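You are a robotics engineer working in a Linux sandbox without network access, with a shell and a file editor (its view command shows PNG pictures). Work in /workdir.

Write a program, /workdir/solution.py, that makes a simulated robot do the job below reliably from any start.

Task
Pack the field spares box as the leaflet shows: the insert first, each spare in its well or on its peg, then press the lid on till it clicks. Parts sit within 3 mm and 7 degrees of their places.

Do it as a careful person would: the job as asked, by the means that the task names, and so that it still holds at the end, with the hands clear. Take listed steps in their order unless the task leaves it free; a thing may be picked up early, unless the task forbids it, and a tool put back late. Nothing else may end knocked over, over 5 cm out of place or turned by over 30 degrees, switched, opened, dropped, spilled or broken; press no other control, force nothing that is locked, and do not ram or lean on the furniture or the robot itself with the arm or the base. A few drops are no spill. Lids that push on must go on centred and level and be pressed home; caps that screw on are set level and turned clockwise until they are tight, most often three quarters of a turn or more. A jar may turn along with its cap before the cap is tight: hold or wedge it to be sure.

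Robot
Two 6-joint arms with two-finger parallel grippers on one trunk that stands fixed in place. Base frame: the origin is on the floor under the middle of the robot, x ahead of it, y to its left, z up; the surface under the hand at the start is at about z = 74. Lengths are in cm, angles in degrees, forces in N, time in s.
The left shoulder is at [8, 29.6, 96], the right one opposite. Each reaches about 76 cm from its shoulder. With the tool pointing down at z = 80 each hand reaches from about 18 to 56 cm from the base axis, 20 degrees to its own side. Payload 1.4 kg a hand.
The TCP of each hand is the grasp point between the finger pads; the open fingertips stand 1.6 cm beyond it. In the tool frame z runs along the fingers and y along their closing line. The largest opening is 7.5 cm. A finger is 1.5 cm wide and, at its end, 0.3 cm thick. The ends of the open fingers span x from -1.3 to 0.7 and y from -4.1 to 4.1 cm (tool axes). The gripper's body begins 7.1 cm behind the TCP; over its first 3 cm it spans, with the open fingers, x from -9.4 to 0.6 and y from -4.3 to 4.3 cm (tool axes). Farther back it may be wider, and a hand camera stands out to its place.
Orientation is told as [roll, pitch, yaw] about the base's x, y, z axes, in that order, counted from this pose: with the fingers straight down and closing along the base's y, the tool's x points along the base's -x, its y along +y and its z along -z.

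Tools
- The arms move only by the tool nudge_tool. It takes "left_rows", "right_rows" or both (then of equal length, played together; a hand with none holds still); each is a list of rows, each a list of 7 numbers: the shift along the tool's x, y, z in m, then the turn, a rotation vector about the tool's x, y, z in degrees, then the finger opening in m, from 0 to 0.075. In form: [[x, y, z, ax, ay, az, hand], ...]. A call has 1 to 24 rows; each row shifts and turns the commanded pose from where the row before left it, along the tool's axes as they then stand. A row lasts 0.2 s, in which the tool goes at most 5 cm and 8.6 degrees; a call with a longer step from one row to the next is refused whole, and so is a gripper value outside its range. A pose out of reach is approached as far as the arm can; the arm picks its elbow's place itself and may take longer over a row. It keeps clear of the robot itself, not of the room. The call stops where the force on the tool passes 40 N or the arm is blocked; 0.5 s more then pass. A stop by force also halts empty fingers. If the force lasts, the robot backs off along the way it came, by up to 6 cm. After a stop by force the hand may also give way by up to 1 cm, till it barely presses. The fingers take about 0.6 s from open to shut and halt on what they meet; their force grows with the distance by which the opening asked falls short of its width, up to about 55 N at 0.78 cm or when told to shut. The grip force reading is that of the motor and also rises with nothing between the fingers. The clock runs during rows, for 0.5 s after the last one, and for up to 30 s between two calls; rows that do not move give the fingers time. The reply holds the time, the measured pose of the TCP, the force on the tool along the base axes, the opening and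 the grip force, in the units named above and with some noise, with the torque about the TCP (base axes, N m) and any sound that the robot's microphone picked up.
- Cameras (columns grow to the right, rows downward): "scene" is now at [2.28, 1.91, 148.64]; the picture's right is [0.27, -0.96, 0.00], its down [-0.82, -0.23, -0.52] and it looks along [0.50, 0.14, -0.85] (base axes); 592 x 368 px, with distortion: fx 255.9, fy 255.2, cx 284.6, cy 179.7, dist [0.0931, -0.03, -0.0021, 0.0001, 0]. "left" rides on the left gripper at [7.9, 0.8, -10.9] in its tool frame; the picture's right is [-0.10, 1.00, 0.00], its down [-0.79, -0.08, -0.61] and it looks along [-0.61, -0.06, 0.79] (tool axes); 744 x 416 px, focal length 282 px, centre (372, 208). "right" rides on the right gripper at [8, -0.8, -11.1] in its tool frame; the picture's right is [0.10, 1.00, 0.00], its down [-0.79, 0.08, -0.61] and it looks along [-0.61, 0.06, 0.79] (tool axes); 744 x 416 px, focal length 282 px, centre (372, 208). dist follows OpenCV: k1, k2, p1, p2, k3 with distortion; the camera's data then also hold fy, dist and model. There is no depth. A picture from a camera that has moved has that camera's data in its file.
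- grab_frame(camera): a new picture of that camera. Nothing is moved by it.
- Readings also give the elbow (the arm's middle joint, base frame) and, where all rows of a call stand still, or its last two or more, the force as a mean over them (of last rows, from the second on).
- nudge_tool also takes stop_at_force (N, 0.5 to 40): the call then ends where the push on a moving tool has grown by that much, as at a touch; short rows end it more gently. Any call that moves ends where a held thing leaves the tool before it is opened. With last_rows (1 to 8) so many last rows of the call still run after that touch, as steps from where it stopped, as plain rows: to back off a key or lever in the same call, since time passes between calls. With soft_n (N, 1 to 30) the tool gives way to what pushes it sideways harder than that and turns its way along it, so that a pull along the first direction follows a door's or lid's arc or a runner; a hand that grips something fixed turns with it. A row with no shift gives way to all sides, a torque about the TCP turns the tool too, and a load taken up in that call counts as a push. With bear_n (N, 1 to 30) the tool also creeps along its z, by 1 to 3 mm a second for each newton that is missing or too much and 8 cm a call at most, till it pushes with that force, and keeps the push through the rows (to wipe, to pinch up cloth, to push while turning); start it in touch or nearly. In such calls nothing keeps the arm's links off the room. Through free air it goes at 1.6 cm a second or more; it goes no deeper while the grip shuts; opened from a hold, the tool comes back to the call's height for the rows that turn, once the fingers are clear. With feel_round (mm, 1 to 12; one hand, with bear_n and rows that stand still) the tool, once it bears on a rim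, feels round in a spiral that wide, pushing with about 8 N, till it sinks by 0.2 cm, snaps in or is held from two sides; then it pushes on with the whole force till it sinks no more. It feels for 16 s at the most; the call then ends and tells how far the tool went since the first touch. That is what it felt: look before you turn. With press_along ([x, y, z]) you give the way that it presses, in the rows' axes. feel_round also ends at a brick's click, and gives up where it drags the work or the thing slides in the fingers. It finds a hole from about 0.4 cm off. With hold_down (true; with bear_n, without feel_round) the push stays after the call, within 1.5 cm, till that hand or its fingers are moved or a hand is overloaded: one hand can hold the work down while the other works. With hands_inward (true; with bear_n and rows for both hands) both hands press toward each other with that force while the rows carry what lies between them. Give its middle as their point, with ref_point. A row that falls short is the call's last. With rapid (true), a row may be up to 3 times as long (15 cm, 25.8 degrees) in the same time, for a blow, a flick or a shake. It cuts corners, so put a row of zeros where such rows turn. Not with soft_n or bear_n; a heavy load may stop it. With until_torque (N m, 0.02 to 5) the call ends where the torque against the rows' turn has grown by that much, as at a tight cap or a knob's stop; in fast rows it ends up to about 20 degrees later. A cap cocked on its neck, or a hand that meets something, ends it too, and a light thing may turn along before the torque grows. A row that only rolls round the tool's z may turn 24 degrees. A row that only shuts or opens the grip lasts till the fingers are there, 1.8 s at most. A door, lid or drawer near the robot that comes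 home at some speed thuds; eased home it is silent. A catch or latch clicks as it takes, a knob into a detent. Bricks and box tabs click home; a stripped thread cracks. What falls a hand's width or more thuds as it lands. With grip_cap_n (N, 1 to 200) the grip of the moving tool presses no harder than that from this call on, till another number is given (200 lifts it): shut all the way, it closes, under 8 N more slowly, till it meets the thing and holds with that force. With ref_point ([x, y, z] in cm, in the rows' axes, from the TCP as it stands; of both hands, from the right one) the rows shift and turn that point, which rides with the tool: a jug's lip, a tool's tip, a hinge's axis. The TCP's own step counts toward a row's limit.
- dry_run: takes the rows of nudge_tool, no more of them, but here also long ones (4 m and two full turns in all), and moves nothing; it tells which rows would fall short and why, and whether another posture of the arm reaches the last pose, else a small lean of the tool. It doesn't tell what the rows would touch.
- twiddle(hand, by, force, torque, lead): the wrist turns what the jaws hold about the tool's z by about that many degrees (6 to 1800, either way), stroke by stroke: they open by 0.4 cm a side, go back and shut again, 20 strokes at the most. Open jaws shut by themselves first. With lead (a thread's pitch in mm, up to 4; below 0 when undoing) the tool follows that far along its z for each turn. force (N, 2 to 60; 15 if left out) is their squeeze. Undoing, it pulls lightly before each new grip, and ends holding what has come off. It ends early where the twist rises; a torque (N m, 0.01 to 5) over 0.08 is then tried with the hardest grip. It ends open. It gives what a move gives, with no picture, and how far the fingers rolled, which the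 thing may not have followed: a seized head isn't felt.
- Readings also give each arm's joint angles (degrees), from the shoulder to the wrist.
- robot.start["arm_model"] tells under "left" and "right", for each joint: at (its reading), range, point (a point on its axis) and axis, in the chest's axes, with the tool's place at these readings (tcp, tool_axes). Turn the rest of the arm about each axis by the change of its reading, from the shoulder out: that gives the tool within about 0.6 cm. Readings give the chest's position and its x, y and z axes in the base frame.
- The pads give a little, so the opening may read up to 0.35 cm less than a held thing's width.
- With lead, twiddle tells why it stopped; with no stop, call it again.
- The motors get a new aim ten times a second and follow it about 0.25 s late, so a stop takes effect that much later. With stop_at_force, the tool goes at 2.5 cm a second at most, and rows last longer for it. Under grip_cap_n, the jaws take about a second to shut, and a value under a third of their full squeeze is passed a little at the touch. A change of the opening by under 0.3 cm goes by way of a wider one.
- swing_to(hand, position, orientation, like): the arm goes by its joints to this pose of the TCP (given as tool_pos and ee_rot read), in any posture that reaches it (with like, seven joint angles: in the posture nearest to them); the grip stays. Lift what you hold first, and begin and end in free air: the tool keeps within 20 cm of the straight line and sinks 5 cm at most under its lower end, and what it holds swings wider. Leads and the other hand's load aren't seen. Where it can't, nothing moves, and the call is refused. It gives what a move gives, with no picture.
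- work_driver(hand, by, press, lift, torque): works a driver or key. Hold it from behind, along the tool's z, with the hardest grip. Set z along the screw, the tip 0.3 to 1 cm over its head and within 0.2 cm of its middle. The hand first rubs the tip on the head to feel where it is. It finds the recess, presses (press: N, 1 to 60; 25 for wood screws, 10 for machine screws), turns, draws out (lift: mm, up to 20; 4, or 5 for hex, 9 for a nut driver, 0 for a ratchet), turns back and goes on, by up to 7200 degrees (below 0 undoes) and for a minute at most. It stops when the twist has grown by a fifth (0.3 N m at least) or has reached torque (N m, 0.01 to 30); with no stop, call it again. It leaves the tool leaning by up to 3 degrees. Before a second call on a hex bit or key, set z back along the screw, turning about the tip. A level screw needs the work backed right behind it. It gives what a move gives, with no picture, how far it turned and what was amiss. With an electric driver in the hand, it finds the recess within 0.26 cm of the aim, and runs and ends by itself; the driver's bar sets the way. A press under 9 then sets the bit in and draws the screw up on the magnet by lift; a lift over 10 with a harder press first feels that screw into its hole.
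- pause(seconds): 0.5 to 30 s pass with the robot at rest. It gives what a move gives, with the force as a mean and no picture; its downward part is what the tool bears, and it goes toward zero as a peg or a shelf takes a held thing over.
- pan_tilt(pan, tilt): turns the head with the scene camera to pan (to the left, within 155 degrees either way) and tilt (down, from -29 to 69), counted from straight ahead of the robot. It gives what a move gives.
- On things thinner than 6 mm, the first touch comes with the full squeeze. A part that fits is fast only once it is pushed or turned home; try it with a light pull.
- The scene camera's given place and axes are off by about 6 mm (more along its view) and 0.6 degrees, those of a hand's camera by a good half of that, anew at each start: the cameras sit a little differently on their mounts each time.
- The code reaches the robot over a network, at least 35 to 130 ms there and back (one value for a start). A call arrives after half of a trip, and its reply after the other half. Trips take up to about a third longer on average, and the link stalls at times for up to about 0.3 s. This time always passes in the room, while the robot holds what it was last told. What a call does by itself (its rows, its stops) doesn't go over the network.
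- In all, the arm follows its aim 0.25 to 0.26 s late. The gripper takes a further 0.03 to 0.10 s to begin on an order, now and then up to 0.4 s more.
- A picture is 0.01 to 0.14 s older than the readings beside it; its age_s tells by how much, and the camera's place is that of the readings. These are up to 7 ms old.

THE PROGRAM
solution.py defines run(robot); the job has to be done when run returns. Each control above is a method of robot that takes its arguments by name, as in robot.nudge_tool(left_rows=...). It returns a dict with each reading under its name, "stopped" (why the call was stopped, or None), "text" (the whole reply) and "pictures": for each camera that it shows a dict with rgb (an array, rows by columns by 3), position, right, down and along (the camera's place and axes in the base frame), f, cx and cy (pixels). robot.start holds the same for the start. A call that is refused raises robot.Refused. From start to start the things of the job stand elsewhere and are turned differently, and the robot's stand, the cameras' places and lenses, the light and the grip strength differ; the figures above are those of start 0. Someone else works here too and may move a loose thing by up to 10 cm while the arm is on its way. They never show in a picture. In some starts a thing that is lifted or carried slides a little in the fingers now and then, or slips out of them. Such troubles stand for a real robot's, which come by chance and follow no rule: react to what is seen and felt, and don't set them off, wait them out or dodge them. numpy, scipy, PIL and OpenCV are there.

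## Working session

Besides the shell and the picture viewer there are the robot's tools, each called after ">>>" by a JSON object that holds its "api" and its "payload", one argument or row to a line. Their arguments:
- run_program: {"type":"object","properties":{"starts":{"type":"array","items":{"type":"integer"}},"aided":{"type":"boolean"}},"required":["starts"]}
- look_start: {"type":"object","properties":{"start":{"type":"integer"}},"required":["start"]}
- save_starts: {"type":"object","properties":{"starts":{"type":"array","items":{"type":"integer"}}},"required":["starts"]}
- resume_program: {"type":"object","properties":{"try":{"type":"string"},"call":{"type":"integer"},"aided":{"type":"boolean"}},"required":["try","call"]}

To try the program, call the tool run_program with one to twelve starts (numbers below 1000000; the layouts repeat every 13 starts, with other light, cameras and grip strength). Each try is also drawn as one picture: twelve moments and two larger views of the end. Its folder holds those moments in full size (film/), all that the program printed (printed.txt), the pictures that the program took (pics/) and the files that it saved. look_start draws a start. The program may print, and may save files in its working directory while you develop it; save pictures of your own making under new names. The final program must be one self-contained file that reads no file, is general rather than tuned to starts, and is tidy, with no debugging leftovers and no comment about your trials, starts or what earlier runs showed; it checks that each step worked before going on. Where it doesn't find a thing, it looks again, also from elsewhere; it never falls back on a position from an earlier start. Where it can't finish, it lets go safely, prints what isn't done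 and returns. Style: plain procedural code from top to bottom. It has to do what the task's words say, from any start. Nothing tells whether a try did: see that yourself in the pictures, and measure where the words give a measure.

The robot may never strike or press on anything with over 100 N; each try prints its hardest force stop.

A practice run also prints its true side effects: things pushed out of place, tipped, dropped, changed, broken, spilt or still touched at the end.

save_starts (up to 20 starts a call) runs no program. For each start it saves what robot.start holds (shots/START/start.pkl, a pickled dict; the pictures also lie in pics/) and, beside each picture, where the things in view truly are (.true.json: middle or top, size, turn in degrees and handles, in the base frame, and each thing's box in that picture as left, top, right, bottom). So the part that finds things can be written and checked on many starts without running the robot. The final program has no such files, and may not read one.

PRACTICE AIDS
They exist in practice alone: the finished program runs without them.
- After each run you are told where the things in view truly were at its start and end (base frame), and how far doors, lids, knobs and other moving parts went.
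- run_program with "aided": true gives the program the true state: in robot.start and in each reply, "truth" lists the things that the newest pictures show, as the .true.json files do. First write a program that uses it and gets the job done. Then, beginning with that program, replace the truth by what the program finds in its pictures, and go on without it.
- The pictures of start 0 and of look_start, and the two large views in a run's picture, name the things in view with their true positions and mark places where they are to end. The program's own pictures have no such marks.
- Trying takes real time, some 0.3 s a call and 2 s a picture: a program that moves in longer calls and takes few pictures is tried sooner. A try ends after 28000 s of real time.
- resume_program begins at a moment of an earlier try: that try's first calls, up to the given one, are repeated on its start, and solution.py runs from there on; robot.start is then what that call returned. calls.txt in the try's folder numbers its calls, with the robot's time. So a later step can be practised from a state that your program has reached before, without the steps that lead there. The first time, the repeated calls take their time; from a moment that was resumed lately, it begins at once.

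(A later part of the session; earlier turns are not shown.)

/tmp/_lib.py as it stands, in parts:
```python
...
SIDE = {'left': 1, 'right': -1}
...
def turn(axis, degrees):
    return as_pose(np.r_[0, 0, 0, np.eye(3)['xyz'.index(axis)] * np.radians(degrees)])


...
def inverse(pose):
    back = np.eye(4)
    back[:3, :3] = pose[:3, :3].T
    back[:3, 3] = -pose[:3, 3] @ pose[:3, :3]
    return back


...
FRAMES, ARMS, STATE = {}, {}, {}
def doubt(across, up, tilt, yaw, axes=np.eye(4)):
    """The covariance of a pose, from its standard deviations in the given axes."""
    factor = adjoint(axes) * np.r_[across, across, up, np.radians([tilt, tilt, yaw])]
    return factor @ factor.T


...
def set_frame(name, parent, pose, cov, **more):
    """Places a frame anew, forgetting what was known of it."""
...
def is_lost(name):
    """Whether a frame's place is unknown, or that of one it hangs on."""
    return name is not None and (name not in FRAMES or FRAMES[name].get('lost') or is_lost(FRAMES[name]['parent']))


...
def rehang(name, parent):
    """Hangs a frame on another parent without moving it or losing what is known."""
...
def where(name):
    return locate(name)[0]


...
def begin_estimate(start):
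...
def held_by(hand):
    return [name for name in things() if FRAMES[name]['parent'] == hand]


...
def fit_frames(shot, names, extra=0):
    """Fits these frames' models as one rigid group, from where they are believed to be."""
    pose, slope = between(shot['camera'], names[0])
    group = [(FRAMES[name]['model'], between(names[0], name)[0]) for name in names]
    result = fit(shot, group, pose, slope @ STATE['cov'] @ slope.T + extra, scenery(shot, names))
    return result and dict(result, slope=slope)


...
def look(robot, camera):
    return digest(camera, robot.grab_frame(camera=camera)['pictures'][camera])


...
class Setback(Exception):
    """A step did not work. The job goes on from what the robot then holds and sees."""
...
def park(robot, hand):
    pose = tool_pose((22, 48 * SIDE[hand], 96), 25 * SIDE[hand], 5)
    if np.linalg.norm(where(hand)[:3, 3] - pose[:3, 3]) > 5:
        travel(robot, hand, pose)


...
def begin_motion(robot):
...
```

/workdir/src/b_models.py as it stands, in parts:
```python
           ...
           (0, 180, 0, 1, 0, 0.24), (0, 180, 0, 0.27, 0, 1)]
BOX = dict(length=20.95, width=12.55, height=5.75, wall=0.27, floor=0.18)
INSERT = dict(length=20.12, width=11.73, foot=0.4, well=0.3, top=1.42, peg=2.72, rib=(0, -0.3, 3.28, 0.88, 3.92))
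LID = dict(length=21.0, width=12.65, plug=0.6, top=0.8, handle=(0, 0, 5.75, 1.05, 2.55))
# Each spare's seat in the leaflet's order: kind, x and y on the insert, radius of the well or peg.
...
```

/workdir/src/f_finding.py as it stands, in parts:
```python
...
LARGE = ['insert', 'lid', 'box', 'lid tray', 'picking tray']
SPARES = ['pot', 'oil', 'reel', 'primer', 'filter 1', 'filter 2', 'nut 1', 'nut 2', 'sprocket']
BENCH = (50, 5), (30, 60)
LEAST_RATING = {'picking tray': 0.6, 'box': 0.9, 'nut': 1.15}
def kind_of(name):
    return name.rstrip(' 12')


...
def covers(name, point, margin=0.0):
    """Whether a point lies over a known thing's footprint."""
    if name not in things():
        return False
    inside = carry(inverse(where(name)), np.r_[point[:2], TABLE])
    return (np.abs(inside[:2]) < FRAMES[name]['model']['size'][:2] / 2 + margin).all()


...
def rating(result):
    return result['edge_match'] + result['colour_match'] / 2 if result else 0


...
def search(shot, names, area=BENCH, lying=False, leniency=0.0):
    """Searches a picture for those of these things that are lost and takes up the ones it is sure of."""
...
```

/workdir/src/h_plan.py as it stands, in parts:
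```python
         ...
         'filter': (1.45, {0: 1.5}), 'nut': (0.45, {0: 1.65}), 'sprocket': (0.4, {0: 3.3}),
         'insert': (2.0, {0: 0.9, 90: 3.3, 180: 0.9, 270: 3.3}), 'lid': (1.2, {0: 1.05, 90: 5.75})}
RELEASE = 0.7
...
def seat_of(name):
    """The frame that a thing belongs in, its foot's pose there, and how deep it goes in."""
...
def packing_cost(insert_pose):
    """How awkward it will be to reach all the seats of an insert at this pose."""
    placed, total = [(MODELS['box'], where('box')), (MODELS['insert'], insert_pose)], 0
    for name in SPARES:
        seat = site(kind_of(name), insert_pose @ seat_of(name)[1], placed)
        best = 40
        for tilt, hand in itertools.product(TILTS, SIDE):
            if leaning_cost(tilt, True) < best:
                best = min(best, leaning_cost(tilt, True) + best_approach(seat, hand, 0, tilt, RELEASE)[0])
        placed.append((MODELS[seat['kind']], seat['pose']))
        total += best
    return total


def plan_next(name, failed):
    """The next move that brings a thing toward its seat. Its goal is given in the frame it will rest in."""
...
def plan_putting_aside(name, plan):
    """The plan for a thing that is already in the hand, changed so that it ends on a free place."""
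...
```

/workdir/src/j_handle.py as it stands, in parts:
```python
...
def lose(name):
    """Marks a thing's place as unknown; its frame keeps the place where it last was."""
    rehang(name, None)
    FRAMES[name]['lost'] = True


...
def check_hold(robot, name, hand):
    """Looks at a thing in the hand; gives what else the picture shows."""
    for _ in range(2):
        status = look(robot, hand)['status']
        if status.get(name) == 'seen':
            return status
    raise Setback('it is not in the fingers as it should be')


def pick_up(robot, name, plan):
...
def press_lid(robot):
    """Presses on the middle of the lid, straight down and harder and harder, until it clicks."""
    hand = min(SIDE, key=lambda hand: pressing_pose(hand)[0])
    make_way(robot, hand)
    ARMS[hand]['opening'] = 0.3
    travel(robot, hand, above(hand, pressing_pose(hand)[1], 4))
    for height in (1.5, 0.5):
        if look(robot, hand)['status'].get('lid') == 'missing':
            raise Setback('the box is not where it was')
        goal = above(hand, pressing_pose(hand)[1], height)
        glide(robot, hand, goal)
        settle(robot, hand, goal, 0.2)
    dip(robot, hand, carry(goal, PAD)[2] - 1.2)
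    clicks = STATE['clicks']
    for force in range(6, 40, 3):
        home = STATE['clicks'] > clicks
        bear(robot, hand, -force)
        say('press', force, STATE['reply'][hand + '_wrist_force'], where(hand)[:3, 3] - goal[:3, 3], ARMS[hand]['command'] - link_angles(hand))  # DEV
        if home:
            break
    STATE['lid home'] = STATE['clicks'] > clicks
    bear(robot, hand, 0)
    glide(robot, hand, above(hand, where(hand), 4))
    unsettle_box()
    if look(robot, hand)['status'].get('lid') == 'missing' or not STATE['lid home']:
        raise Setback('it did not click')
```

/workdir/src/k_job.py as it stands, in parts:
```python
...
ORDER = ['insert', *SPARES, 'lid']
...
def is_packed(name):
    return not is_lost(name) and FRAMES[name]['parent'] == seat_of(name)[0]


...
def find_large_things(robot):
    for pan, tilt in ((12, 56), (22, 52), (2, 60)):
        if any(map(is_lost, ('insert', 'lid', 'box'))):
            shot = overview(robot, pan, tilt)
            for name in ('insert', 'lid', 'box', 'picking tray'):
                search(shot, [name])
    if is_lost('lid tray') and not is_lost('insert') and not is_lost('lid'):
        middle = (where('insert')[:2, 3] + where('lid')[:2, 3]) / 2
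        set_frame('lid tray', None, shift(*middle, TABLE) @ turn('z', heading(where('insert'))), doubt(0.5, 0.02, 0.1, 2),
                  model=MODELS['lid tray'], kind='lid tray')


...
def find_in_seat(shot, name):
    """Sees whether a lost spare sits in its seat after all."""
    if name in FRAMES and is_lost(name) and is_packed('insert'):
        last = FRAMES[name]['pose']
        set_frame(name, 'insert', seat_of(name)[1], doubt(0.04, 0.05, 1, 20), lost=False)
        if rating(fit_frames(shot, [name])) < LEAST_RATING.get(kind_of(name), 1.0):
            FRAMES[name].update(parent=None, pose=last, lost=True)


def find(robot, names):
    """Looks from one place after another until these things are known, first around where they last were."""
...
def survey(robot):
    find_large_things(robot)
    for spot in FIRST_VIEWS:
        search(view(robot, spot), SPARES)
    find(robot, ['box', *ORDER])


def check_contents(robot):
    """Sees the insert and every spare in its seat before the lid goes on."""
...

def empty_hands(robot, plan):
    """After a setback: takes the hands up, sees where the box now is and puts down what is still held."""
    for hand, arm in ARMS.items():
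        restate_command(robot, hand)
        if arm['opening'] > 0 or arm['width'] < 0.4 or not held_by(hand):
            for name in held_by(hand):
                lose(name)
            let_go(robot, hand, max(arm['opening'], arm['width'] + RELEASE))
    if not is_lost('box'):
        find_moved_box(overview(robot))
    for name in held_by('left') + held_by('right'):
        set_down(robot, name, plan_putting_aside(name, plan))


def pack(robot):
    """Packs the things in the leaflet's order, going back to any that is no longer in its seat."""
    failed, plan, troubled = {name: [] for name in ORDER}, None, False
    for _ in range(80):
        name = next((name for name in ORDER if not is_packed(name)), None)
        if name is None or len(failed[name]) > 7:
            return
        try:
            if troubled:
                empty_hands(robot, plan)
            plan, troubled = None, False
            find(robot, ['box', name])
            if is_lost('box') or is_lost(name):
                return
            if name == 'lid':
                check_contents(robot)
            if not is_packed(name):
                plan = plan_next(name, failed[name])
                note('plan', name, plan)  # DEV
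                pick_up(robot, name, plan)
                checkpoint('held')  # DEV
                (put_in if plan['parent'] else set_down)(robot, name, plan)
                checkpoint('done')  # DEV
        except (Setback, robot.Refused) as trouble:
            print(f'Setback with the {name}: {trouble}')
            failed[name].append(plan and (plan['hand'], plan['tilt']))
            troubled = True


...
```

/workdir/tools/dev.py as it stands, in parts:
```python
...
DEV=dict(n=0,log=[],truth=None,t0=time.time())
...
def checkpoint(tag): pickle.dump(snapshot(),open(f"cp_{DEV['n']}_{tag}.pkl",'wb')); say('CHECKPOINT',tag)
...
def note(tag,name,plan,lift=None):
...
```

```bash
cd /workdir; cat tools/dev.py tools/mk.sh tools/plan_test.py tools/find_test.py tools/devlib.py tools/calls.py; cat ex13.py; cat tools/lib.py
```

```text
# ---- development harness (not part of the final program)
import pickle,time,os
np.set_printoptions(precision=2,suppress=True,linewidth=190)
DEV=dict(n=0,log=[],truth=None,t0=time.time())
KIND={'field spares box':'box','moulded insert':'insert','starter cord reel':'reel','fuel filter':'filter','mixing oil shot':'oil','gear grease pot':'pot','fuel primer':'primer','rim sprocket':'sprocket','long cover nut':'nut','spares box lid':'lid'}
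def say(*a): print(f"[{DEV['n']} {STATE['reply']['clock']:.0f}s]" if 'reply' in STATE else '',*a,flush=True)
class Spy:
    def __init__(s,robot): s.r=robot; s.start=robot.start; s.Refused=robot.Refused
    def __getattr__(s,k):
        def call(**kw):
            r=getattr(s.r,k)(**kw); DEV['n']+=1
            if r.get('truth'): DEV['truth']=r['truth']
            DEV['log'].append((DEV['n'],k,kw,{a:b for a,b in r.items() if a!='pictures'},{h:ARMS[h]['command'].copy() for h in ARMS}))
            if r.get('stopped') or any(w in r.get('text','').lower() for w in('click','heard','thud','sound','out of reach','crack')): say('TEXT',r.get('stopped'),[l for l in r['text'].split('\n') if not l.startswith(('left_','right_','chest','head','clock','left joints','right joints'))])
            return r
        return call
_digest=digest
def snapshot(): return dict(FRAMES={n:{k:v for k,v in f.items() if k!='model'} for n,f in FRAMES.items()},ARMS=ARMS,STATE={k:v for k,v in STATE.items() if k not in('shots',)},n=DEV['n'])
def restore(d):
    FRAMES.clear(); FRAMES.update(d['FRAMES']); ARMS.update(d['ARMS']); STATE.update(d['STATE']); DEV['n']=d['n']
    for n,f in FRAMES.items():
        if 'kind' in f: f['model']=MODELS[f['kind']]
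        if n in ARMS: f['model']=gripper_model(ARMS[n].get('width',7.5))
def digest(camera,picture):
    os.makedirs('dev',exist_ok=True)
    s=snapshot(); s['STATE']=dict(s['STATE']); k=2*len(ARM_SPREAD)+6*len(FRAMES); s['STATE']['cov']=STATE['cov'][:k,:k]; s['STATE'].pop('reply',None)
    pickle.dump(dict(s,camera=camera,picture=picture,truth=DEV['truth']),open(f"dev/{DEV['n']:04d}.pkl",'wb'))
    shot=_digest(camera,picture)
    say('look',camera,' '.join(f"{n[:3]}{'' if shot['status'].get(n,'seen')=='seen' else '?!'}:{f['edge_match']*10:.0f}{min(9,f['colour_match']*10):.0f}/{f['surprise']:.0f}" for n,f in shot['fits'].items() if f and shot['status'].get(n)!='hidden' and not n.endswith('tray')))
    return shot
def checkpoint(tag): pickle.dump(snapshot(),open(f"cp_{DEV['n']}_{tag}.pkl",'wb')); say('CHECKPOINT',tag)
def dump(): pickle.dump(DEV['log'],open('calls.pkl','wb'))
def place_truth(truth):
    seen={}
    for t in truth:
        k=KIND.get(t['name'],t['name'])
        if k in MODELS:
            seen[k]=seen.get(k,0)+1; n=k if k not in('nut','filter') else f'{k} {seen[k]}'
            if n not in FRAMES: set_frame(n,None,shift(*t['centre'][:2],t['foot_top_z'][0])@turn('z',t['yaw']),doubt(.3,.03 if k in('box','insert','lid') else .2,.1,2),model=MODELS[k],kind=k,lost=False)
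def true_of(name):
    c=where(name)[:3,3]; T=[t for t in DEV['truth'] or [] if KIND.get(t['name'],t['name'])==FRAMES[name]['kind']]
    if T: t=min(T,key=lambda t:np.hypot(*(t['centre'][:2]-c[:2]))); return f"true {t['centre'][:2]} z{t['foot_top_z'][0]} yaw{t['yaw']} tilt{t['tilt']} | est {c} yaw{heading(where(name)):.1f} tilt{lean(where(name)):.1f}"
    return f"est {c} yaw{heading(where(name)):.1f} tilt{lean(where(name)):.1f}"
def note(tag,name,plan,lift=None):
    h=plan['hand']; deg=[10,10,10,57.3,57.3,57.3]; R=STATE['reply']
    if tag=='plan': say('=====',name,h,plan['tilt'],plan['style'],f"cost {plan['cost']:.1f} open {plan['opening']:.1f}",plan['source'][:3,3],'->',plan['parent'],plan['target'][:3,3])
    elif tag=='grasp': say(tag,as_step(inverse(where(name)@plan['pick'])@where(h))*deg,true_of(name))
    elif tag=='gripped': say(tag,ARMS[h]['width'],plan['width'],R[h+'_gripper_force'])
    elif tag=='lifted': say(tag,as_step(plan['pick']@FRAMES[name]['pose'])*deg,true_of(name))
    elif tag=='rests': say(tag,as_step(inverse(plan['goal'])@FRAMES[name]['pose'])*deg,true_of(name))
    else:
        g=(np.eye(4) if lift is None else lift)@goal_of(name,plan); o=as_step(where(name)@inverse(g)); o[:3]=where(name)[:3,3]-g[:3,3]
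        say(tag,f'miss {misalignment(name,plan,g)*10:.2f}' if lift is not None else '',o*deg,'lag',ARMS[h]['command']-link_angles(h),*(['F',R[h+'_wrist_force']] if tag[:2] in('di','pr','pu') else []),true_of(name) if tag in('pushed','pressed') else '')
_take_up=take_up
def take_up(shot,name,c):
    _take_up(shot,name,c); say('FOUND',name,f"{c['rating']:.2f}",true_of(name) if DEV['truth'] else where(name)[:3,3])
_run=run
def main(robot): _run(robot)
def run(robot):
    try: DEV['truth']=robot.start.get('truth'); main(Spy(robot))
    finally: dump()
#!/bin/bash
# mk.sh [extra files...]: builds solution.py from src plus development files
cd /workdir; cat src/[a-z]_*.py "$@" > solution.py; python3 -c "import ast;ast.parse(open('solution.py').read())" && wc -l solution.py
exec(open('/workdir/tools/lib.py').read())
def setup(s):
    d=pickle.load(open(f'shots/{s}/start.pkl','rb')); begin_estimate(d)
    for h in SIDE: ARMS[h]['errors'][:]=0
    TH=layout_truth(s); place_truth(TH)
    for n,(k,T,t) in truth_things(TH).items():
        if t['tilt']>45: FRAMES[n]['pose']=shift(*t['centre'][:2],74)@turn('z',t['yaw'])@rests(k,9,True)[0]
for s in map(int,sys.argv[1:]):
    setup(s); t0=time.time(); txt=str(len(things()))
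    for n in ['insert',*SPARES,'lid']:
        if is_lost(n): txt+=' '+n+':absent'; continue
        txt+=' '+n[:3]+':'
        for k in range(4):
            p,final=plan_next(n,[])
            if p['cost']==np.inf: txt+='NONE'; par,seat,_=seat_of(n); FRAMES[n]['pose']=where(par)@seat; break
            txt+=f"{p['hand'][0]}{p['tilt']}/{p['cost']:.0f}"+('' if final else f"({p['target'][0,3]:.0f},{p['target'][1,3]:.0f})>"); FRAMES[n]['pose']=p['target']
            if final: rehang(n,seat_of(n)[0]); break
    print(s,f'{time.time()-t0:.0f}s',txt,flush=True)
exec(open('/workdir/tools/lib.py').read())
OUT=[]
for run in sys.argv[1:]:
    L=pickle.load(open(f'runs/010_start{run}/log.pkl','rb')); begin_estimate(L[0][1]); d=L[1][1]; replay_state(d)
    shot=digest('scene',d['pictures']['scene']); TH=[t for t in layout_truth(int(run))]; txt=run; t0=time.time()
    for _,dd in L:
        for t in dd['truth']:
            if t['name'] in KIND and not any(np.hypot(*np.subtract(t['centre'][:2],u['centre'][:2]))<1 for u in TH): TH.append(t)
    for k in ('insert','lid','box','picking tray'):
        cs=sorted(candidates(shot,k,BENCH,False),key=lambda c:-c['rating'])
        search(shot,[k],BENCH)
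        t=[t for t in TH if KIND.get(t['name'],t['name'])==k][0]
        txt+=f" {k}:"+(f"d{np.hypot(*(where(k)[:2,3]-t['centre'][:2])):.1f} y{(heading(where(k))-t['yaw']+90)%360-90:.0f}" if k in things() else 'NONE')+str([round(float(c['rating']),2) for c in cs[:2]])
    print(txt,f'{time.time()-t0:.0f}s',flush=True)
    for i,(tag,d) in enumerate(L[2:]):
        if i%6 not in(0,2): continue
        replay_state(d); cam,pic=list(d['pictures'].items())[0]; shot=digest(cam,pic); t0=time.time()
        off=where('box')[:2,3]-[t for t in TH if t['name']=='field spares box'][0]['centre'][:2]
        for k in sorted(set(map(kind_of,SPARES))):
            for c in candidates(shot,k,BENCH,False):
                p=(where(shot['camera'])@c['pose'])[:3,3]
                near=min([t for t in TH if t['name'] in KIND],key=lambda t:np.hypot(*(p[:2]-off-t['centre'][:2]))); dist=np.hypot(*(p[:2]-off-near['centre'][:2]))
                OUT.append(dict(run=run,i=i,kind=k,near=KIND[near['name']],lying=near['tilt']>20,dist=float(dist),e=float(c['edge_match']),c=float(c['colour_match']),z=c['pose'][2,3],share=c['share'],p=p,n=c['distinct']))
pickle.dump(OUT,open(f'/tmp/find_{sys.argv[1]}.pkl','wb'))
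exec(open('/workdir/tools/lib.py').read())
def load(run,n):
    d=pickle.load(open(f'runs/{run}/dev/{n:04d}.pkl','rb'))
    FRAMES.clear(); FRAMES.update(d['FRAMES']); ARMS.update(d['ARMS']); STATE.update(d['STATE'])
    c=np.zeros((STATES,STATES)); k=len(STATE['cov']); c[:k,:k]=STATE['cov']; STATE['cov']=c
    for n,f in FRAMES.items():
        if 'kind' in f: f['model']=MODELS[f['kind']]
        if n in ARMS: f['model']=gripper_model(ARMS[n].get('width',7.5))
    return d
def devs(run): return sorted(int(os.path.basename(f)[:4]) for f in glob.glob(f'runs/{run}/dev/*.pkl'))
def crop_at(shot,name,fits,half=60,s=4):
    c=project(shot,carry(between(shot['camera'],name)[0],FRAMES[name]['model']['middle']))
    im=draw(shot,fits,s); im=cv2.copyMakeBorder(im,half*s,half*s,half*s,half*s,0)
    x,y=np.clip(c,0,[743,415]).astype(int)*s
    return im[y:y+2*half*s,x:x+2*half*s].copy()
exec(open('/workdir/tools/lib.py').read())
L=pickle.load(open(f'runs/{sys.argv[1]}/calls.pkl','rb')); a,b=int(sys.argv[2]),int(sys.argv[3]); last=None
for n,k,kw,r,cmd in L:
    if not a-1<=n<=b: continue
    if 'left_tool_pos' not in r:
        print(n,k,[(t['name'][-8:],t['centre'],t['foot_top_z'],t['tilt']) for t in r.get('truth',[]) if len(sys.argv)>5 and sys.argv[5] in t['name']]); continue
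    h=sys.argv[4]; q=read_joints(r,h)
    if last is not None: print(n,k[:5],f"{r['clock']:.1f}",'dq',q-last,'lag',cmd[h]-q,*(['F',r[h+'_wrist_force']] if len(sys.argv)>5 else []))
    else: print('q',q)
    last=q
def tr(robot,name):
    look(robot,'left'); say(true_of(name),[ (t['centre'],t['foot_top_z'],t['tilt']) for t in DEV['truth'] if 'spares box' in t['name']])
def main(robot):
    restore(pickle.load(open('/workdir/runs/016_start0/cp_102_hover.pkl','rb'))); name,hand='lid','left'
    rel=inverse(where('box'))@where('lid'); yaw=round(heading(rel)/180)*180
    plan=dict(hand=hand,parent='box',goal=seat_of('lid')[1]@turn('z',yaw),width=5.75)
    dip(robot,name,plan,.3); note('dipped',name,plan,shift(z=.6)); tr(robot,name)
    T=where(hand); out=unit(T[:2,3]-[6,30]); way=unit(np.r_[-out*.5,-1])@T[:3,:3]
    for n in (8,14,18,22,26,30,30):
        r=robot.nudge_tool(left_rows=[[0]*7]*12,bear_n=n,press_along=way.tolist()); take_reply(r)
        say(n,r['stopped'],'F',r['left_wrist_force'],'h',height_left(name,plan),[l for l in r['text'].split('\n') if not l.startswith(('left_','right_','chest','head','clock','left joints','right joints'))])
        r=robot.grab_frame(camera='left'); say([ (t['centre'],t['foot_top_z'],t['tilt']) for t in r['truth'] if 'spares box' in t['name']])
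        if STATE['clicks']: break
    restate_command(robot,hand); say('F',STATE['reply']['left_wrist_force']); unsettle_box(); tr(robot,name); say(height_left(name,plan))
    confirm_rest(robot,name,plan,goal_of(name,plan),doubt(.06,.2,.5,.4)); tr(robot,name)
import glob,pickle,sys,time,os
os.chdir('/workdir')
_src=''.join(open(f).read() for f in sorted(glob.glob('src/[a-x]_*.py')))
open('/tmp/_lib.py','w').write(_src)
exec(compile(_src,'/tmp/_lib.py','exec'))
sys.path.insert(0,'/workdir/tools')
from sheet import sheet
np.set_printoptions(precision=2,suppress=True,linewidth=190)
KIND={'field spares box':'box','moulded insert':'insert','starter cord reel':'reel','fuel filter':'filter','mixing oil shot':'oil','gear grease pot':'pot','fuel primer':'primer','rim sprocket':'sprocket','long cover nut':'nut','spares box lid':'lid'}
def truth_things(truth):
    out={}
    for t in truth:
        if t['name'] in KIND:
            k=KIND[t['name']]; n=k if k not in('nut','filter') else k+(' 2' if k+' 1' in out else ' 1')
            out[n]=(k,shift(t['centre'][0],t['centre'][1],t['foot_top_z'][0])@turn('z',t['yaw']),t)
    return out
def cmd_pose(c):
    T=shift(*c[0]); T[:3,:3]=c[1]; return T
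def replay_state(d):
    for h in SIDE:
        if 'cmd' in d:
            q=joints_for(h,cmd_pose(d['cmd'][h]))
            if np.isfinite(q).all(): ARMS[h]['command']=q
        tool=read_tool(d,h)
        if h in d.get('pictures',{}): tool=read_camera(d['pictures'][h])@inverse(ARMS[h]['mount'])
        note_joints(h,joints_for(h,tool)); FRAMES[h]['model']=gripper_model(d[h+'_grip_width'])
def draw(shot,fits,s=2,crop=None):
    im=cv2.resize(shot['image'].clip(0,255).astype(np.uint8)[:,:,::-1],None,fx=s,fy=s,interpolation=cv2.INTER_CUBIC).copy()
    for n,f in fits.items():
        if f is None: continue
        px=project(shot,carry(f['pose'],f['points']))
        good=f['found']&(np.abs(f['misses'])<.8) if 'found' in f else np.ones(len(px),bool)
        for p,g in zip(px,good):
            cv2.circle(im,tuple((((p+.5)*s-.5)*16).astype(int)),10 if s<4 else 18,(0,255,0) if g else (255,0,255),-1,cv2.LINE_AA,4)
    return im
def tfit(shot,names):
    pose,slope=between(shot['camera'],names[0])
    group=[(FRAMES[n]['model'],between(names[0],n)[0]) for n in names]
    f=fit(shot,group,pose,slope@STATE['cov']@slope.T,scenery(shot,names))
    if f: f.update(slope=slope,prior=slope@STATE['cov']@slope.T)
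    return f
def truth_replay(run,verbose=False,each=None):
    """replays a log with things placed by truth"""
    L=pickle.load(open(f'runs/{run}/log.pkl','rb'))
    begin_estimate(L[0][1]); TH=truth_things(L[0][1]['truth'])
    for t,d in L:
        if t=='scene': TH=truth_things(d['truth']); break
    TH={n:v for n,v in TH.items() if v[2]['tilt']<20}
    for n,(k,T,t) in TH.items(): set_frame(n,None,T,doubt(.04,.02,.1,.4),model=MODELS[k],kind=k)
    big=[n for n in('box','insert','lid') if n in TH]; order=big+[n for n in TH if n not in big]
    for i,(tag,d) in enumerate(L[1:]):
        if not d.get('pictures'): continue
        replay_state(d); cam,pic=list(d['pictures'].items())[0]
        if cam=='scene': set_frame('scene camera',None,read_camera(pic),doubt(.5,1,.5,.5))
        shot=prepare(cam,pic); fits={}; txt=''
        if cam in SIDE:
            f=fits[cam]=tfit(shot,[cam])
            if f and f['edge_match']>.4 and f['surprise']<40: learn(f['slope'],f['information']/4,f['pull']/4)
        s=between(shot['camera'],'box')[1]
        if np.degrees(np.sqrt(np.trace((s@STATE['cov']@s.T)[3:,3:])))>1.2:
            f=tfit(shot,order)
            if f: txt+=f" ALL:{f['edge_match']:.2f}/{f['surprise']:.0f}"
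            if f and f['edge_match']>.35: learn(f['slope'],f['information']/50,f['pull']/50)
        for n in order:
            f=fits[n]=tfit(shot,[n])
            if f is None: continue
            f['used']=f['edge_match']>.45 and f['surprise']<30 and f['share']>.3
            if f['used']: learn(f['slope'],f['information'],f['pull'])
            txt+=f" {n}:{f['edge_match']:.2f}/{f['surprise']:.0f}"
        if verbose: print(i,cam,txt)
        if each: each(i,tag,d,shot,fits)
def plot(series,title='',size=(480,400),line=True,lim=None):
    w,h=size; im=np.full((h,w,3),255,np.uint8); A=np.vstack([np.c_[x,y] for x,y in series]); A=A[np.isfinite(A).all(1)]
    lo,hi=(A.min(0),A.max(0)) if lim is None else map(np.array,lim); sp=hi-lo+1e-9; lo=lo-.05*sp; sp=sp*1.1
    px=lambda x,y:(int(40+(x-lo[0])/sp[0]*(w-50)),int(h-25-(y-lo[1])/sp[1]*(h-45)))
    for a in (0,1):
        st=10**np.floor(np.log10(sp[a]/4)); st*=[1,1,2,2,5,5,5,5,5,5,5][int(sp[a]/4/st)]
        for v in np.arange(np.ceil(lo[a]/st),(lo[a]+sp[a])/st)*st:
            p,q=(px(v,lo[1]),px(v,lo[1]+sp[1])) if a==0 else (px(lo[0],v),px(lo[0]+sp[0],v))
            cv2.line(im,p,q,(220,220,220)); cv2.putText(im,f'{v:.4g}',(p[0]-10,h-8) if a==0 else (2,p[1]+4),0,.35,(0,0,0))
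    for (x,y),c in zip(series,[(200,0,0),(0,0,220),(0,150,0),(160,0,160),(0,140,200),(0,0,0)]*9):
        P=[px(a,b) for a,b in zip(x,y) if np.isfinite(a+b)]
        for i,p in enumerate(P):
            cv2.circle(im,p,2,c,-1)
            if line and i: cv2.line(im,P[i-1],p,c,1,cv2.LINE_AA)
    cv2.putText(im,title,(60,14),0,.5,(0,0,0)); return im
def rectify(shot,T,w,h,s=20,cam=None):
    u,v=np.meshgrid(np.arange(-w/2,w/2,1/s),np.arange(h/2,-h/2,-1/s)); P=carry(inverse(where(shot['camera']) if cam is None else cam)@T,np.dstack([u,v,0*u]))
    im=sample(shot['image'],project(shot,P),cv2.INTER_CUBIC).clip(0,255).astype(np.uint8)[:,:,::-1].copy()
    for a in range(-int(w/2),int(w/2)+1):
        for b in range(-int(h/2),int(h/2)+1): cv2.circle(im,(int(round((a+w/2)*s)),int(round((h/2-b)*s))),2 if (a%5==0 and b%5==0) else 0,(0,255,255),-1)
    return im
def layout_truth(s):
    import json
    out={}
    T=pickle.load(open('tools/layouts.pkl','rb'))[s%13]
    extra=[t for f in glob.glob(f'shots/{s%13}/pics/*.true.json') for t in json.load(open(f))['things']]
    for f in glob.glob(f'runs/010_start{s%13 if s%13!=1 else 14}/log.pkl'):
        if not {'picking tray','lid tray'}<={t['name'] for t in T+extra}: extra+=[t for _,d in pickle.load(open(f,'rb')) for t in d['truth']]
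    trays={t['name']:t for t in extra+T if t['name'] in('picking tray','lid tray')}
    return [t for t in T if t['name'] in KIND]+list(trays.values())
def place_truth(truth,sig=None):
    for n,(k,T,t) in truth_things(truth).items(): set_frame(n,None,T,doubt(.04,.02,.1,.4) if sig is None else sig,model=MODELS[k],kind=k,lost=False)
    for t in truth:
        if t['name'] in('picking tray','lid tray'): set_frame(t['name'],None,shift(*t['centre'][:2],74)@turn('z',t['yaw']),doubt(.1,.02,.1,.5),model=MODELS[t['name']],kind=t['name'],lost=False)
```

```bash
cd /workdir; python3 - <<'EOF'
import re
def sub(f,a,b):
    s=open(f).read(); assert s.count(a)==1,(f,a,s.count(a)); open(f,'w').write(s.replace(a,b))
sub('src/b_models.py',"height=5.75, wall=0.27","height=5.8, wall=0.27")
sub('src/b_models.py',"plug=0.6, top=0.8, handle=(0, 0, 5.75, 1.05, 2.55)","plug=0.6, top=0.88, handle=(0, 0, 5.95, 1.1, 2.68)")
sub('src/h_plan.py',"'lid': (1.2, {0: 1.05, 90: 5.75})","'lid': (1.3, {0: 1.1, 90: 6.0})")
sub('src/f_finding.py',"BENCH = (50, 5), (30, 60)","BENCH = (48, 5), (24, 60)")
sub('src/k_job.py',"""            for name in ('insert', 'lid', 'box', 'picking tray'):
                search(shot, [name])
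""","""            for names in (['insert'], ['lid', 'box'], ['picking tray']):
                search(shot, names)
""")
sub('src/k_job.py','''    """Sees whether a lost spare sits in its seat after all."""
    if name in FRAMES and is_lost(name) and is_packed('insert'):
        last = FRAMES[name]['pose']
        set_frame(name, 'insert', seat_of(name)[1], doubt(0.04, 0.05, 1, 20), lost=False)
        if rating(fit_frames(shot, [name])) < LEAST_RATING.get(kind_of(name), 1.0):
            FRAMES[name].update(parent=None, pose=last, lost=True)
''','''    """Sees whether a lost thing sits in its seat after all."""
    parent, seat, _ = seat_of(name)
    if name in FRAMES and is_lost(name) and not is_lost(parent) and (name in LARGE or is_packed('insert')):
        last = FRAMES[name]['pose']
        if name == 'insert' and (inverse(where(parent)) @ last)[0, 0] < 0:
            seat = seat @ turn('z', 180)
        set_frame(name, parent, seat, doubt(0.06, 0.1, 0.5, 0.5) if name in LARGE else doubt(0.04, 0.05, 1, 20), lost=False)
        result = fit_frames(shot, [name])
        if rating(result) < LEAST_RATING.get(kind_of(name), 1.0) or result['share'] < 0.4:
            FRAMES[name].update(parent=None, pose=last, lost=True)
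''')
sub('src/k_job.py',"""            for name in SPARES:
                find_in_seat(shot, name)
""","""            for name in ORDER:
                find_in_seat(shot, name)
""")
sub('src/k_job.py',"""        for name in SPARES:
            if any(map(is_lost, names)) and not is_lost(name) and not is_packed(name):
                lose(name)
""","""        if any(map(is_lost, names)):
            for name in ORDER + ['box'] * (not any(map(is_packed, ORDER))):
                if not is_lost(name) and not is_packed(name):
                    lose(name)
""")
s=open('src/k_job.py').read()
s=s[:s.index('def pack(robot)')]+'''def advance(robot, name, failed):
    """Takes a thing one move nearer to being packed."""
    if name == 'lid' and not covers('box', where('lid')[:3, 3]):
        check_contents(robot)
    if not is_packed(name):
        plan = STATE['plan'] = plan_next(name, failed)
        note('plan', name, plan)  # DEV
        pick_up(robot, name, plan)
        checkpoint('held')  # DEV
        (put_in if plan['parent'] else set_down)(robot, name, plan)
        checkpoint('done')  # DEV
    elif name == 'lid':
        press_lid(robot)


def pack(robot):
    """Packs the things in the leaflet's order, going back to any that is no longer in its seat."""
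    failed, troubled = {name: [] for name in ORDER}, False
    for _ in range(80):
        name = next((name for name in ORDER if not is_packed(name)), 'lid')
        if STATE['lid home'] or len(failed[name]) > 7:
            return
        try:
            if troubled:
                empty_hands(robot)
            STATE['plan'], troubled = None, False
            if not STATE['surveyed']:
                survey(robot)
                checkpoint('surveyed')  # DEV
            find(robot, ['box', name])
            if is_lost('box') or is_lost(name):
                return
            advance(robot, name, failed[name])
        except (Setback, robot.Refused) as trouble:
            print(f'Setback with the {name}: {trouble}')
            failed[name].append(STATE['plan'] and (STATE['plan']['hand'], STATE['plan']['tilt']))
            troubled = True


def withdraw(robot):
    """Puts down what is still held and takes both hands clear."""
    for _ in range(3):
        try:
            if held_by('left') + held_by('right'):
                empty_hands(robot)
            for hand in SIDE:
                park(robot, hand)
            return
        except (Setback, robot.Refused) as trouble:
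            print(f'Setback while taking the hands clear: {trouble}')


def run(robot):
    STATE.update({'plan': None, 'surveyed': False, 'lid home': False})
    begin_estimate(robot.start)
    begin_motion(robot)
    pack(robot)
    withdraw(robot)
    left_over = [name for name in ORDER if not is_packed(name)]
    if left_over:
        print('Not packed: ' + ', '.join(left_over))
    print('The lid has clicked home.' if STATE['lid home'] else 'The lid is not pressed home.')
'''
s=s.replace("def empty_hands(robot, plan):","def empty_hands(robot):").replace("plan_putting_aside(name, plan))","plan_putting_aside(name, STATE['plan']))")
s=s.replace("    find(robot, ['box', *ORDER])\n","    STATE['surveyed'] = True\n    find(robot, ['box', *ORDER])\n")
open('src/k_job.py','w').write(s)
sub('src/j_handle.py',"""    if look(robot, hand)['status'].get('lid') == 'missing' or not STATE['lid home']:
        raise Setback('it did not click')
""","""    look(robot, hand)
    if not STATE['lid home']:
        rehang('lid', None)
        raise Setback('it did not click')
""")
EOF
tools/mk.sh tools/dev.py
```

```text
1900 solution.py
```

>>> {"api": "run_program", "payload": {
  "starts": [0,2],
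  "aided": true
}}

```text
start 0: the program ran to its end; ended at 2178 s after 1822 calls; force stops 0; side effects: none; picture: runs/020_start0/film.png
truly, at the start (base frame, cm): field spares box middle [53.0, 17.5, 76.9], turned 85.0 degrees; moulded insert middle [50.7, 45.7, 76.4], turned -88.0 degrees; starter cord reel middle [67.6, 21.1, 75.5], turned 146.0 degrees; fuel filter middle [38.3, 19.8, 75.8], turned -47.0 degrees; fuel filter middle [51.6, -12.8, 76.2], turned -25.0 degrees; mixing oil shot middle [57.6, -5.8, 76.4], turned -89.0 degrees; gear grease pot middle [69.7, -3.6, 75.6], turned -95.0 degrees; fuel primer middle [42.4, -17.7, 75.5], turned 64.0 degrees; rim sprocket middle [40.5, -9.6, 74.6], turned 123.0 degrees; long cover nut middle [39.8, 10.8, 74.8], turned 114.0 degrees; long cover nut middle [42.6, -22.0, 74.8], turned -168.0 degrees; spares box lid middle [64.5, 46.0, 75.7], turned -88.0 degrees; lid tray middle [57.6, 45.9, 74.6], turned -88.0 degrees; picking tray middle [54.5, -7.5, 74.6], turned -90.0 degrees
truly, at the end (base frame, cm): field spares box middle [52.7, 17.5, 76.9], turned 86.0 degrees; moulded insert middle [52.6, 17.4, 76.4], turned -94.0 degrees; starter cord reel middle [55.6, 24.3, 76.2], turned 100.0 degrees; fuel filter middle [38.3, 19.8, 75.8], turned -47.0 degrees; fuel filter middle [51.6, -12.8, 76.2], turned -25.0 degrees; mixing oil shot middle [56.2, 18.9, 76.7], turned -65.0 degrees; gear grease pot middle [55.0, 10.0, 76.3], turned -87.0 degrees; fuel primer middle [32.2, -1.1, 75.1], turned 170.0 degrees; rim sprocket middle [40.5, -9.6, 74.6], turned 123.0 degrees; long cover nut middle [39.8, 10.8, 74.8], turned 114.0 degrees; long cover nut middle [42.6, -22.0, 74.8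], turned -168.0 degrees; spares box lid middle [64.5, 46.0, 75.7], turned -88.0 degrees; orange t-shirt middle [53.1, 67.4, 77.6], its own corners (two of the hem, then the upper outer ends) [[45.3, 72.0, 74.6], [62.2, 72.7, 74.7], [58.3, 68.7, 74.6], [50.5, 66.8, 74.5]], the middle of its top edge [61.9, 64.0, 75.7], 18% lying open; lid tray middle [57.6, 45.9, 74.6], turned -88.0 degrees
 the tool; the commanded pose is now the measured one ['stopped in row 10 (left hand): the held thing left the tool; the commanded pose is now the measured one']
Setback with the primer: stopped in row 10 (left hand): the held thing left the tool; the commanded pose is now the measured one
[1736 1952s] look scene box:77/1 lid:88/19 ins:58/5 ree:89/0 pot:67/0 oil:48/0 fil:47/0 fil:57/1 spr:68/0 nut:48/0 nut?!:59/1
[1740 1962s] look left lef:80/0 box:98/2 ins:89/1 pot:96/0 oil:69/2 fil:59/1 spr:99/0 nut:79/3 nut:69/1
[1740 1962s] FOUND primer 1.24 true [32.2, -1.1] z73.4 yaw170.0 tilt98 | est [32.28  0.73 75.09] yaw-25.1 tilt94.8
[1740 1962s] ===== primer right -44 0 cost 4.5 open 4.2 [32.28  0.73 75.09] -> None [28.  0. 74.]
[1747 1990s] look right rig:70/1 box:79/3 fil:69/9 pri:86/7 nut:70/3
[1752 1995s] look right rig:70/1 box:79/3 fil:69/2 pri:96/4 spr:79/9 nut:70/1
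[1755 1998s] look right rig:80/1 box:79/4 pri?!:80/1 spr:89/2
Setback with the primer: it is not where it was
[1768 2018s] look scene box:78/3 lid:89/1 ins:69/3 ree:99/0 pot:97/0 oil:78/0 fil?!:58/0 fil:58/0 spr:89/1 nut:58/0 nut:49/0
[1772 2031s] look left lef:80/0 box:98/1 ins:89/1 pot:96/1 oil:69/1 fil:59/0 spr:99/0 nut:79/0 nut:69/0
[1772 2031s] FOUND primer 1.29 true [32.2, -1.1] z73.4 yaw170.0 tilt98 | est [32.29  0.77 75.09] yaw-25.7 tilt93.8
[1772 2031s] ===== primer right -40 0 cost 6.2 open 4.2 [32.29  0.77 75.09] -> None [28. -5. 74.]
[1779 2074s] look right rig:70/0 box:79/2 fil:69/2 pri:96/6 nut:80/1
[1781 2077s] look right rig:70/1 box:79/5 fil:59/2 pri:84/1 spr:79/2 nut:70/0
[1785 2081s] look right rig:70/1 box:79/4 pri?!:90/10 spr:68/3
Setback with the primer: it is not where it was
[1798 2101s] look scene box:89/3 lid:89/1 ins:69/4 ree:99/0 pot:97/0 oil:78/0 fil?!:48/0 fil:58/0 spr:89/1 nut:68/0 nut?!:59/0
[1802 2113s] look left lef:80/0 box:98/2 ins:79/1 pot:85/1 oil:79/1 fil:69/0 spr:99/0 nut:79/0 nut:79/0
[1802 2113s] FOUND primer 1.30 true [32.2, -1.1] z73.4 yaw170.0 tilt98 | est [32.28  0.77 75.09] yaw-25.5 tilt94.1
[1802 2113s] ===== primer right -44 0 cost 7.5 open 4.2 [32.28  0.77 75.09] -> None [28.  0. 74.]
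[1809 2157s] look right rig:70/0 box:79/1 oil:68/1 fil:69/1 pri:96/4 nut:70/1
[1811 2160s] look right rig:80/0 box:79/21 fil:69/1 pri:84/5 spr:89/6 nut:70/0
[1817 2165s] look right rig:80/0 box:79/4 pri?!:70/12 spr:58/2
Setback with the primer: it is not where it was
Not packed: primer, filter 1, filter 2, nut 1, nut 2, sprocket, lid
The lid is not pressed home.

start 2: the program ran to its end; ended at 1319 s after 1008 calls; force stops 0; side effects: none; picture: runs/020_start2/film.png
truly, at the start (base frame, cm): field spares box middle [52.3, 19.5, 76.9], turned -94.0 degrees; moulded insert middle [49.4, 44.8, 76.4], turned -86.0 degrees; fuel filter middle [38.3, 17.8, 75.8], turned -135.0 degrees; fuel filter middle [42.2, 18.8, 75.8], turned -38.0 degrees; mixing oil shot middle [43.7, -22.5, 76.0], turned -19.0 degrees; gear grease pot middle [39.0, -10.1, 75.6], turned -13.0 degrees; fuel primer middle [41.7, 24.8, 75.5], turned -148.0 degrees; rim sprocket middle [68.7, 9.6, 74.6], turned -173.0 degrees; long cover nut middle [55.3, -20.1, 74.8], turned 83.0 degrees; long cover nut middle [69.8, -11.8, 74.8], turned -168.0 degrees; spares box lid middle [63.3, 45.7, 75.7], turned -86.0 degrees; picking tray middle [54.5, -7.5, 74.6], turned -90.0 degrees
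truly, at the end (base frame, cm): field spares box middle [51.7, 19.4, 76.9], turned -94.0 degrees; moulded insert middle [51.8, 19.4, 76.4], turned -94.0 degrees; starter cord reel middle [55.0, 26.2, 76.2], turned -12.0 degrees; fuel filter middle [38.3, 17.8, 75.8], turned -135.0 degrees; fuel filter middle [42.2, 18.8, 75.8], turned -38.0 degrees; mixing oil shot middle [55.3, 20.9, 76.7], turned 61.0 degrees; gear grease pot middle [54.1, 12.0, 76.3], turned 12.0 degrees; fuel primer middle [32.5, 0.0, 75.5], turned -171.0 degrees; rim sprocket middle [68.7, 9.6, 74.6], turned -173.0 degrees; long cover nut middle [55.3, -20.1, 74.8], turned 83.0 degrees; long cover nut middle [69.8, -11.8, 74.8], turned -168.0 degrees; spares box lid middle [63.3, 45.7, 75.7], turned -86.0 degrees; lid tray middle [56.4, 45.3, 74.6], turned -86.0 degrees; orange t-shirt middle [53.1, 67.4, 77.6], its own corners (two of the hem, then the upper outer ends) [[45.3, 72.0, 74.6], [62.2, 72.7, 74.7], [58.3, 68.7, 74.6], [50.5, 66.8, 74.5]], the middle of its top edge [62.0, 63.9, 75.7], 18% lying open
t:89/0
[905 1162s] look left box:89/23 lid:69/18 ins:49/4 ree:69/3 pot:49/8 fil:79/0 pri:99/0 nut:69/10
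[908 1166s] look left box:69/5 lid:79/9 ins:69/4 ree:98/6 pot:79/9 fil:89/0 pri:76/0 nut:70/14
[914 1172s] inched miss 0.66 [ 0.33 -0.22  2.14  0.18  0.31  0.01] lag [ 0.25 -0.38 -0.62 -0.13  0.44  0.27] 
[915 1172s] look left box:59/1 lid:89/8 ins:79/6 pot:79/7 fil:89/3 nut:70/9
[916 1172s] look left box:59/1 lid:89/3 ins:79/0 pot:88/1 fil:89/0 nut:70/2
Setback with the primer: it is not in the fingers as it should be
[928 1190s] look scene box:89/1 lid:88/12 ins:69/4 ree:89/0 pot:78/0 oil:78/0 fil:78/0 fil:57/0 pri:99/4 spr:77/0 nut?!:59/0 nut:49/0
[932 1207s] look left box:80/9 pri:98/0 nut:89/4
[947 1223s] look left lef:70/0 box:90/1 pri:88/0 nut:89/5
[947 1223s] rests [ 1.74 -3.18 -0.02 -0.   -0.    1.33] true [32.8, -0.6] z74.0 yaw-170.0 tilt0 | est [32.99 -0.36 74.  ] yaw-28.7 tilt0.0
[947 1223s] ===== primer left 8 0 cost 6.4 open 4.2 [32.99 -0.36 74.  ] -> insert [48.79 20.27 74.77]
[950 1228s] look left lef:80/0 box:83/14 pot:87/8 pri:88/18 nut:69/1
[955 1234s] look left lef:80/0 pri:89/6 nut:70/1
[959 1238s] look left lef:80/0 pri:88/4 nut:70/1
[961 1240s] grasp [-0.07  0.29  0.59  0.06 -0.46 -0.32] true [32.8, -0.6] z74.0 yaw-170.0 tilt0 | est [33.07 -0.36 74.  ] yaw-29.4 tilt0.0
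[962 1242s] gripped 2.08 2.0 22.3
[965 1245s] look left box:85/3 pri:97/2 nut:79/0
[965 1245s] lifted [ 0.53 -0.36 -0.11  0.46  0.01 -0.41] true [32.7, -0.5] z83.2 yaw-171.0 tilt0 | est [33.08 -0.37 83.16] yaw-29.7 tilt0.4
[965 1245s] CHECKPOINT held
[968 1251s] look left box:69/13 lid:69/1 ins:89/3 ree:99/0 pot:99/4 fil:89/0 pri:77/1 nut:79/1 nut:79/0
[970 1253s] look left box:69/4 lid:79/0 ins:89/1 ree:99/1 pot:99/1 fil:79/2 pri:87/2 nut:79/1 nut:79/1
[972 1256s] look left box:68/9 lid:79/7 ins:89/3 ree:98/1 pot:99/1 fil:79/4 nut:70/1
[973 1256s] look left box:58/2 lid:79/6 ins:69/1 ree:89/5 pot:89/6 fil:69/3 nut:60/5
Setback with the primer: it is not in the fingers as it should be
[984 1272s] look scene box:89/1 lid:88/14 ins:69/5 ree:89/0 pot:78/0 oil:78/0 fil:78/0 fil:57/0 pri:88/4 spr:77/0 nut?!:59/1 nut?!:59/1
[988 1292s] look left box:95/12 pot:87/9 pri:98/1 nut:59/1
[1005 1310s] look left lef:80/0 box:84/19 pri:89/0 nut:69/3
[1005 1310s] rests [-2.61  1.76 -0.   -0.    0.   -1.51] true [32.5, 0.0] z74.0 yaw-171.0 tilt0 | est [32.86  0.28 74.  ] yaw-31.5 tilt0.0
Not packed: primer, filter 1, filter 2, nut 1, nut 2, sprocket, lid
The lid is not pressed home.
```

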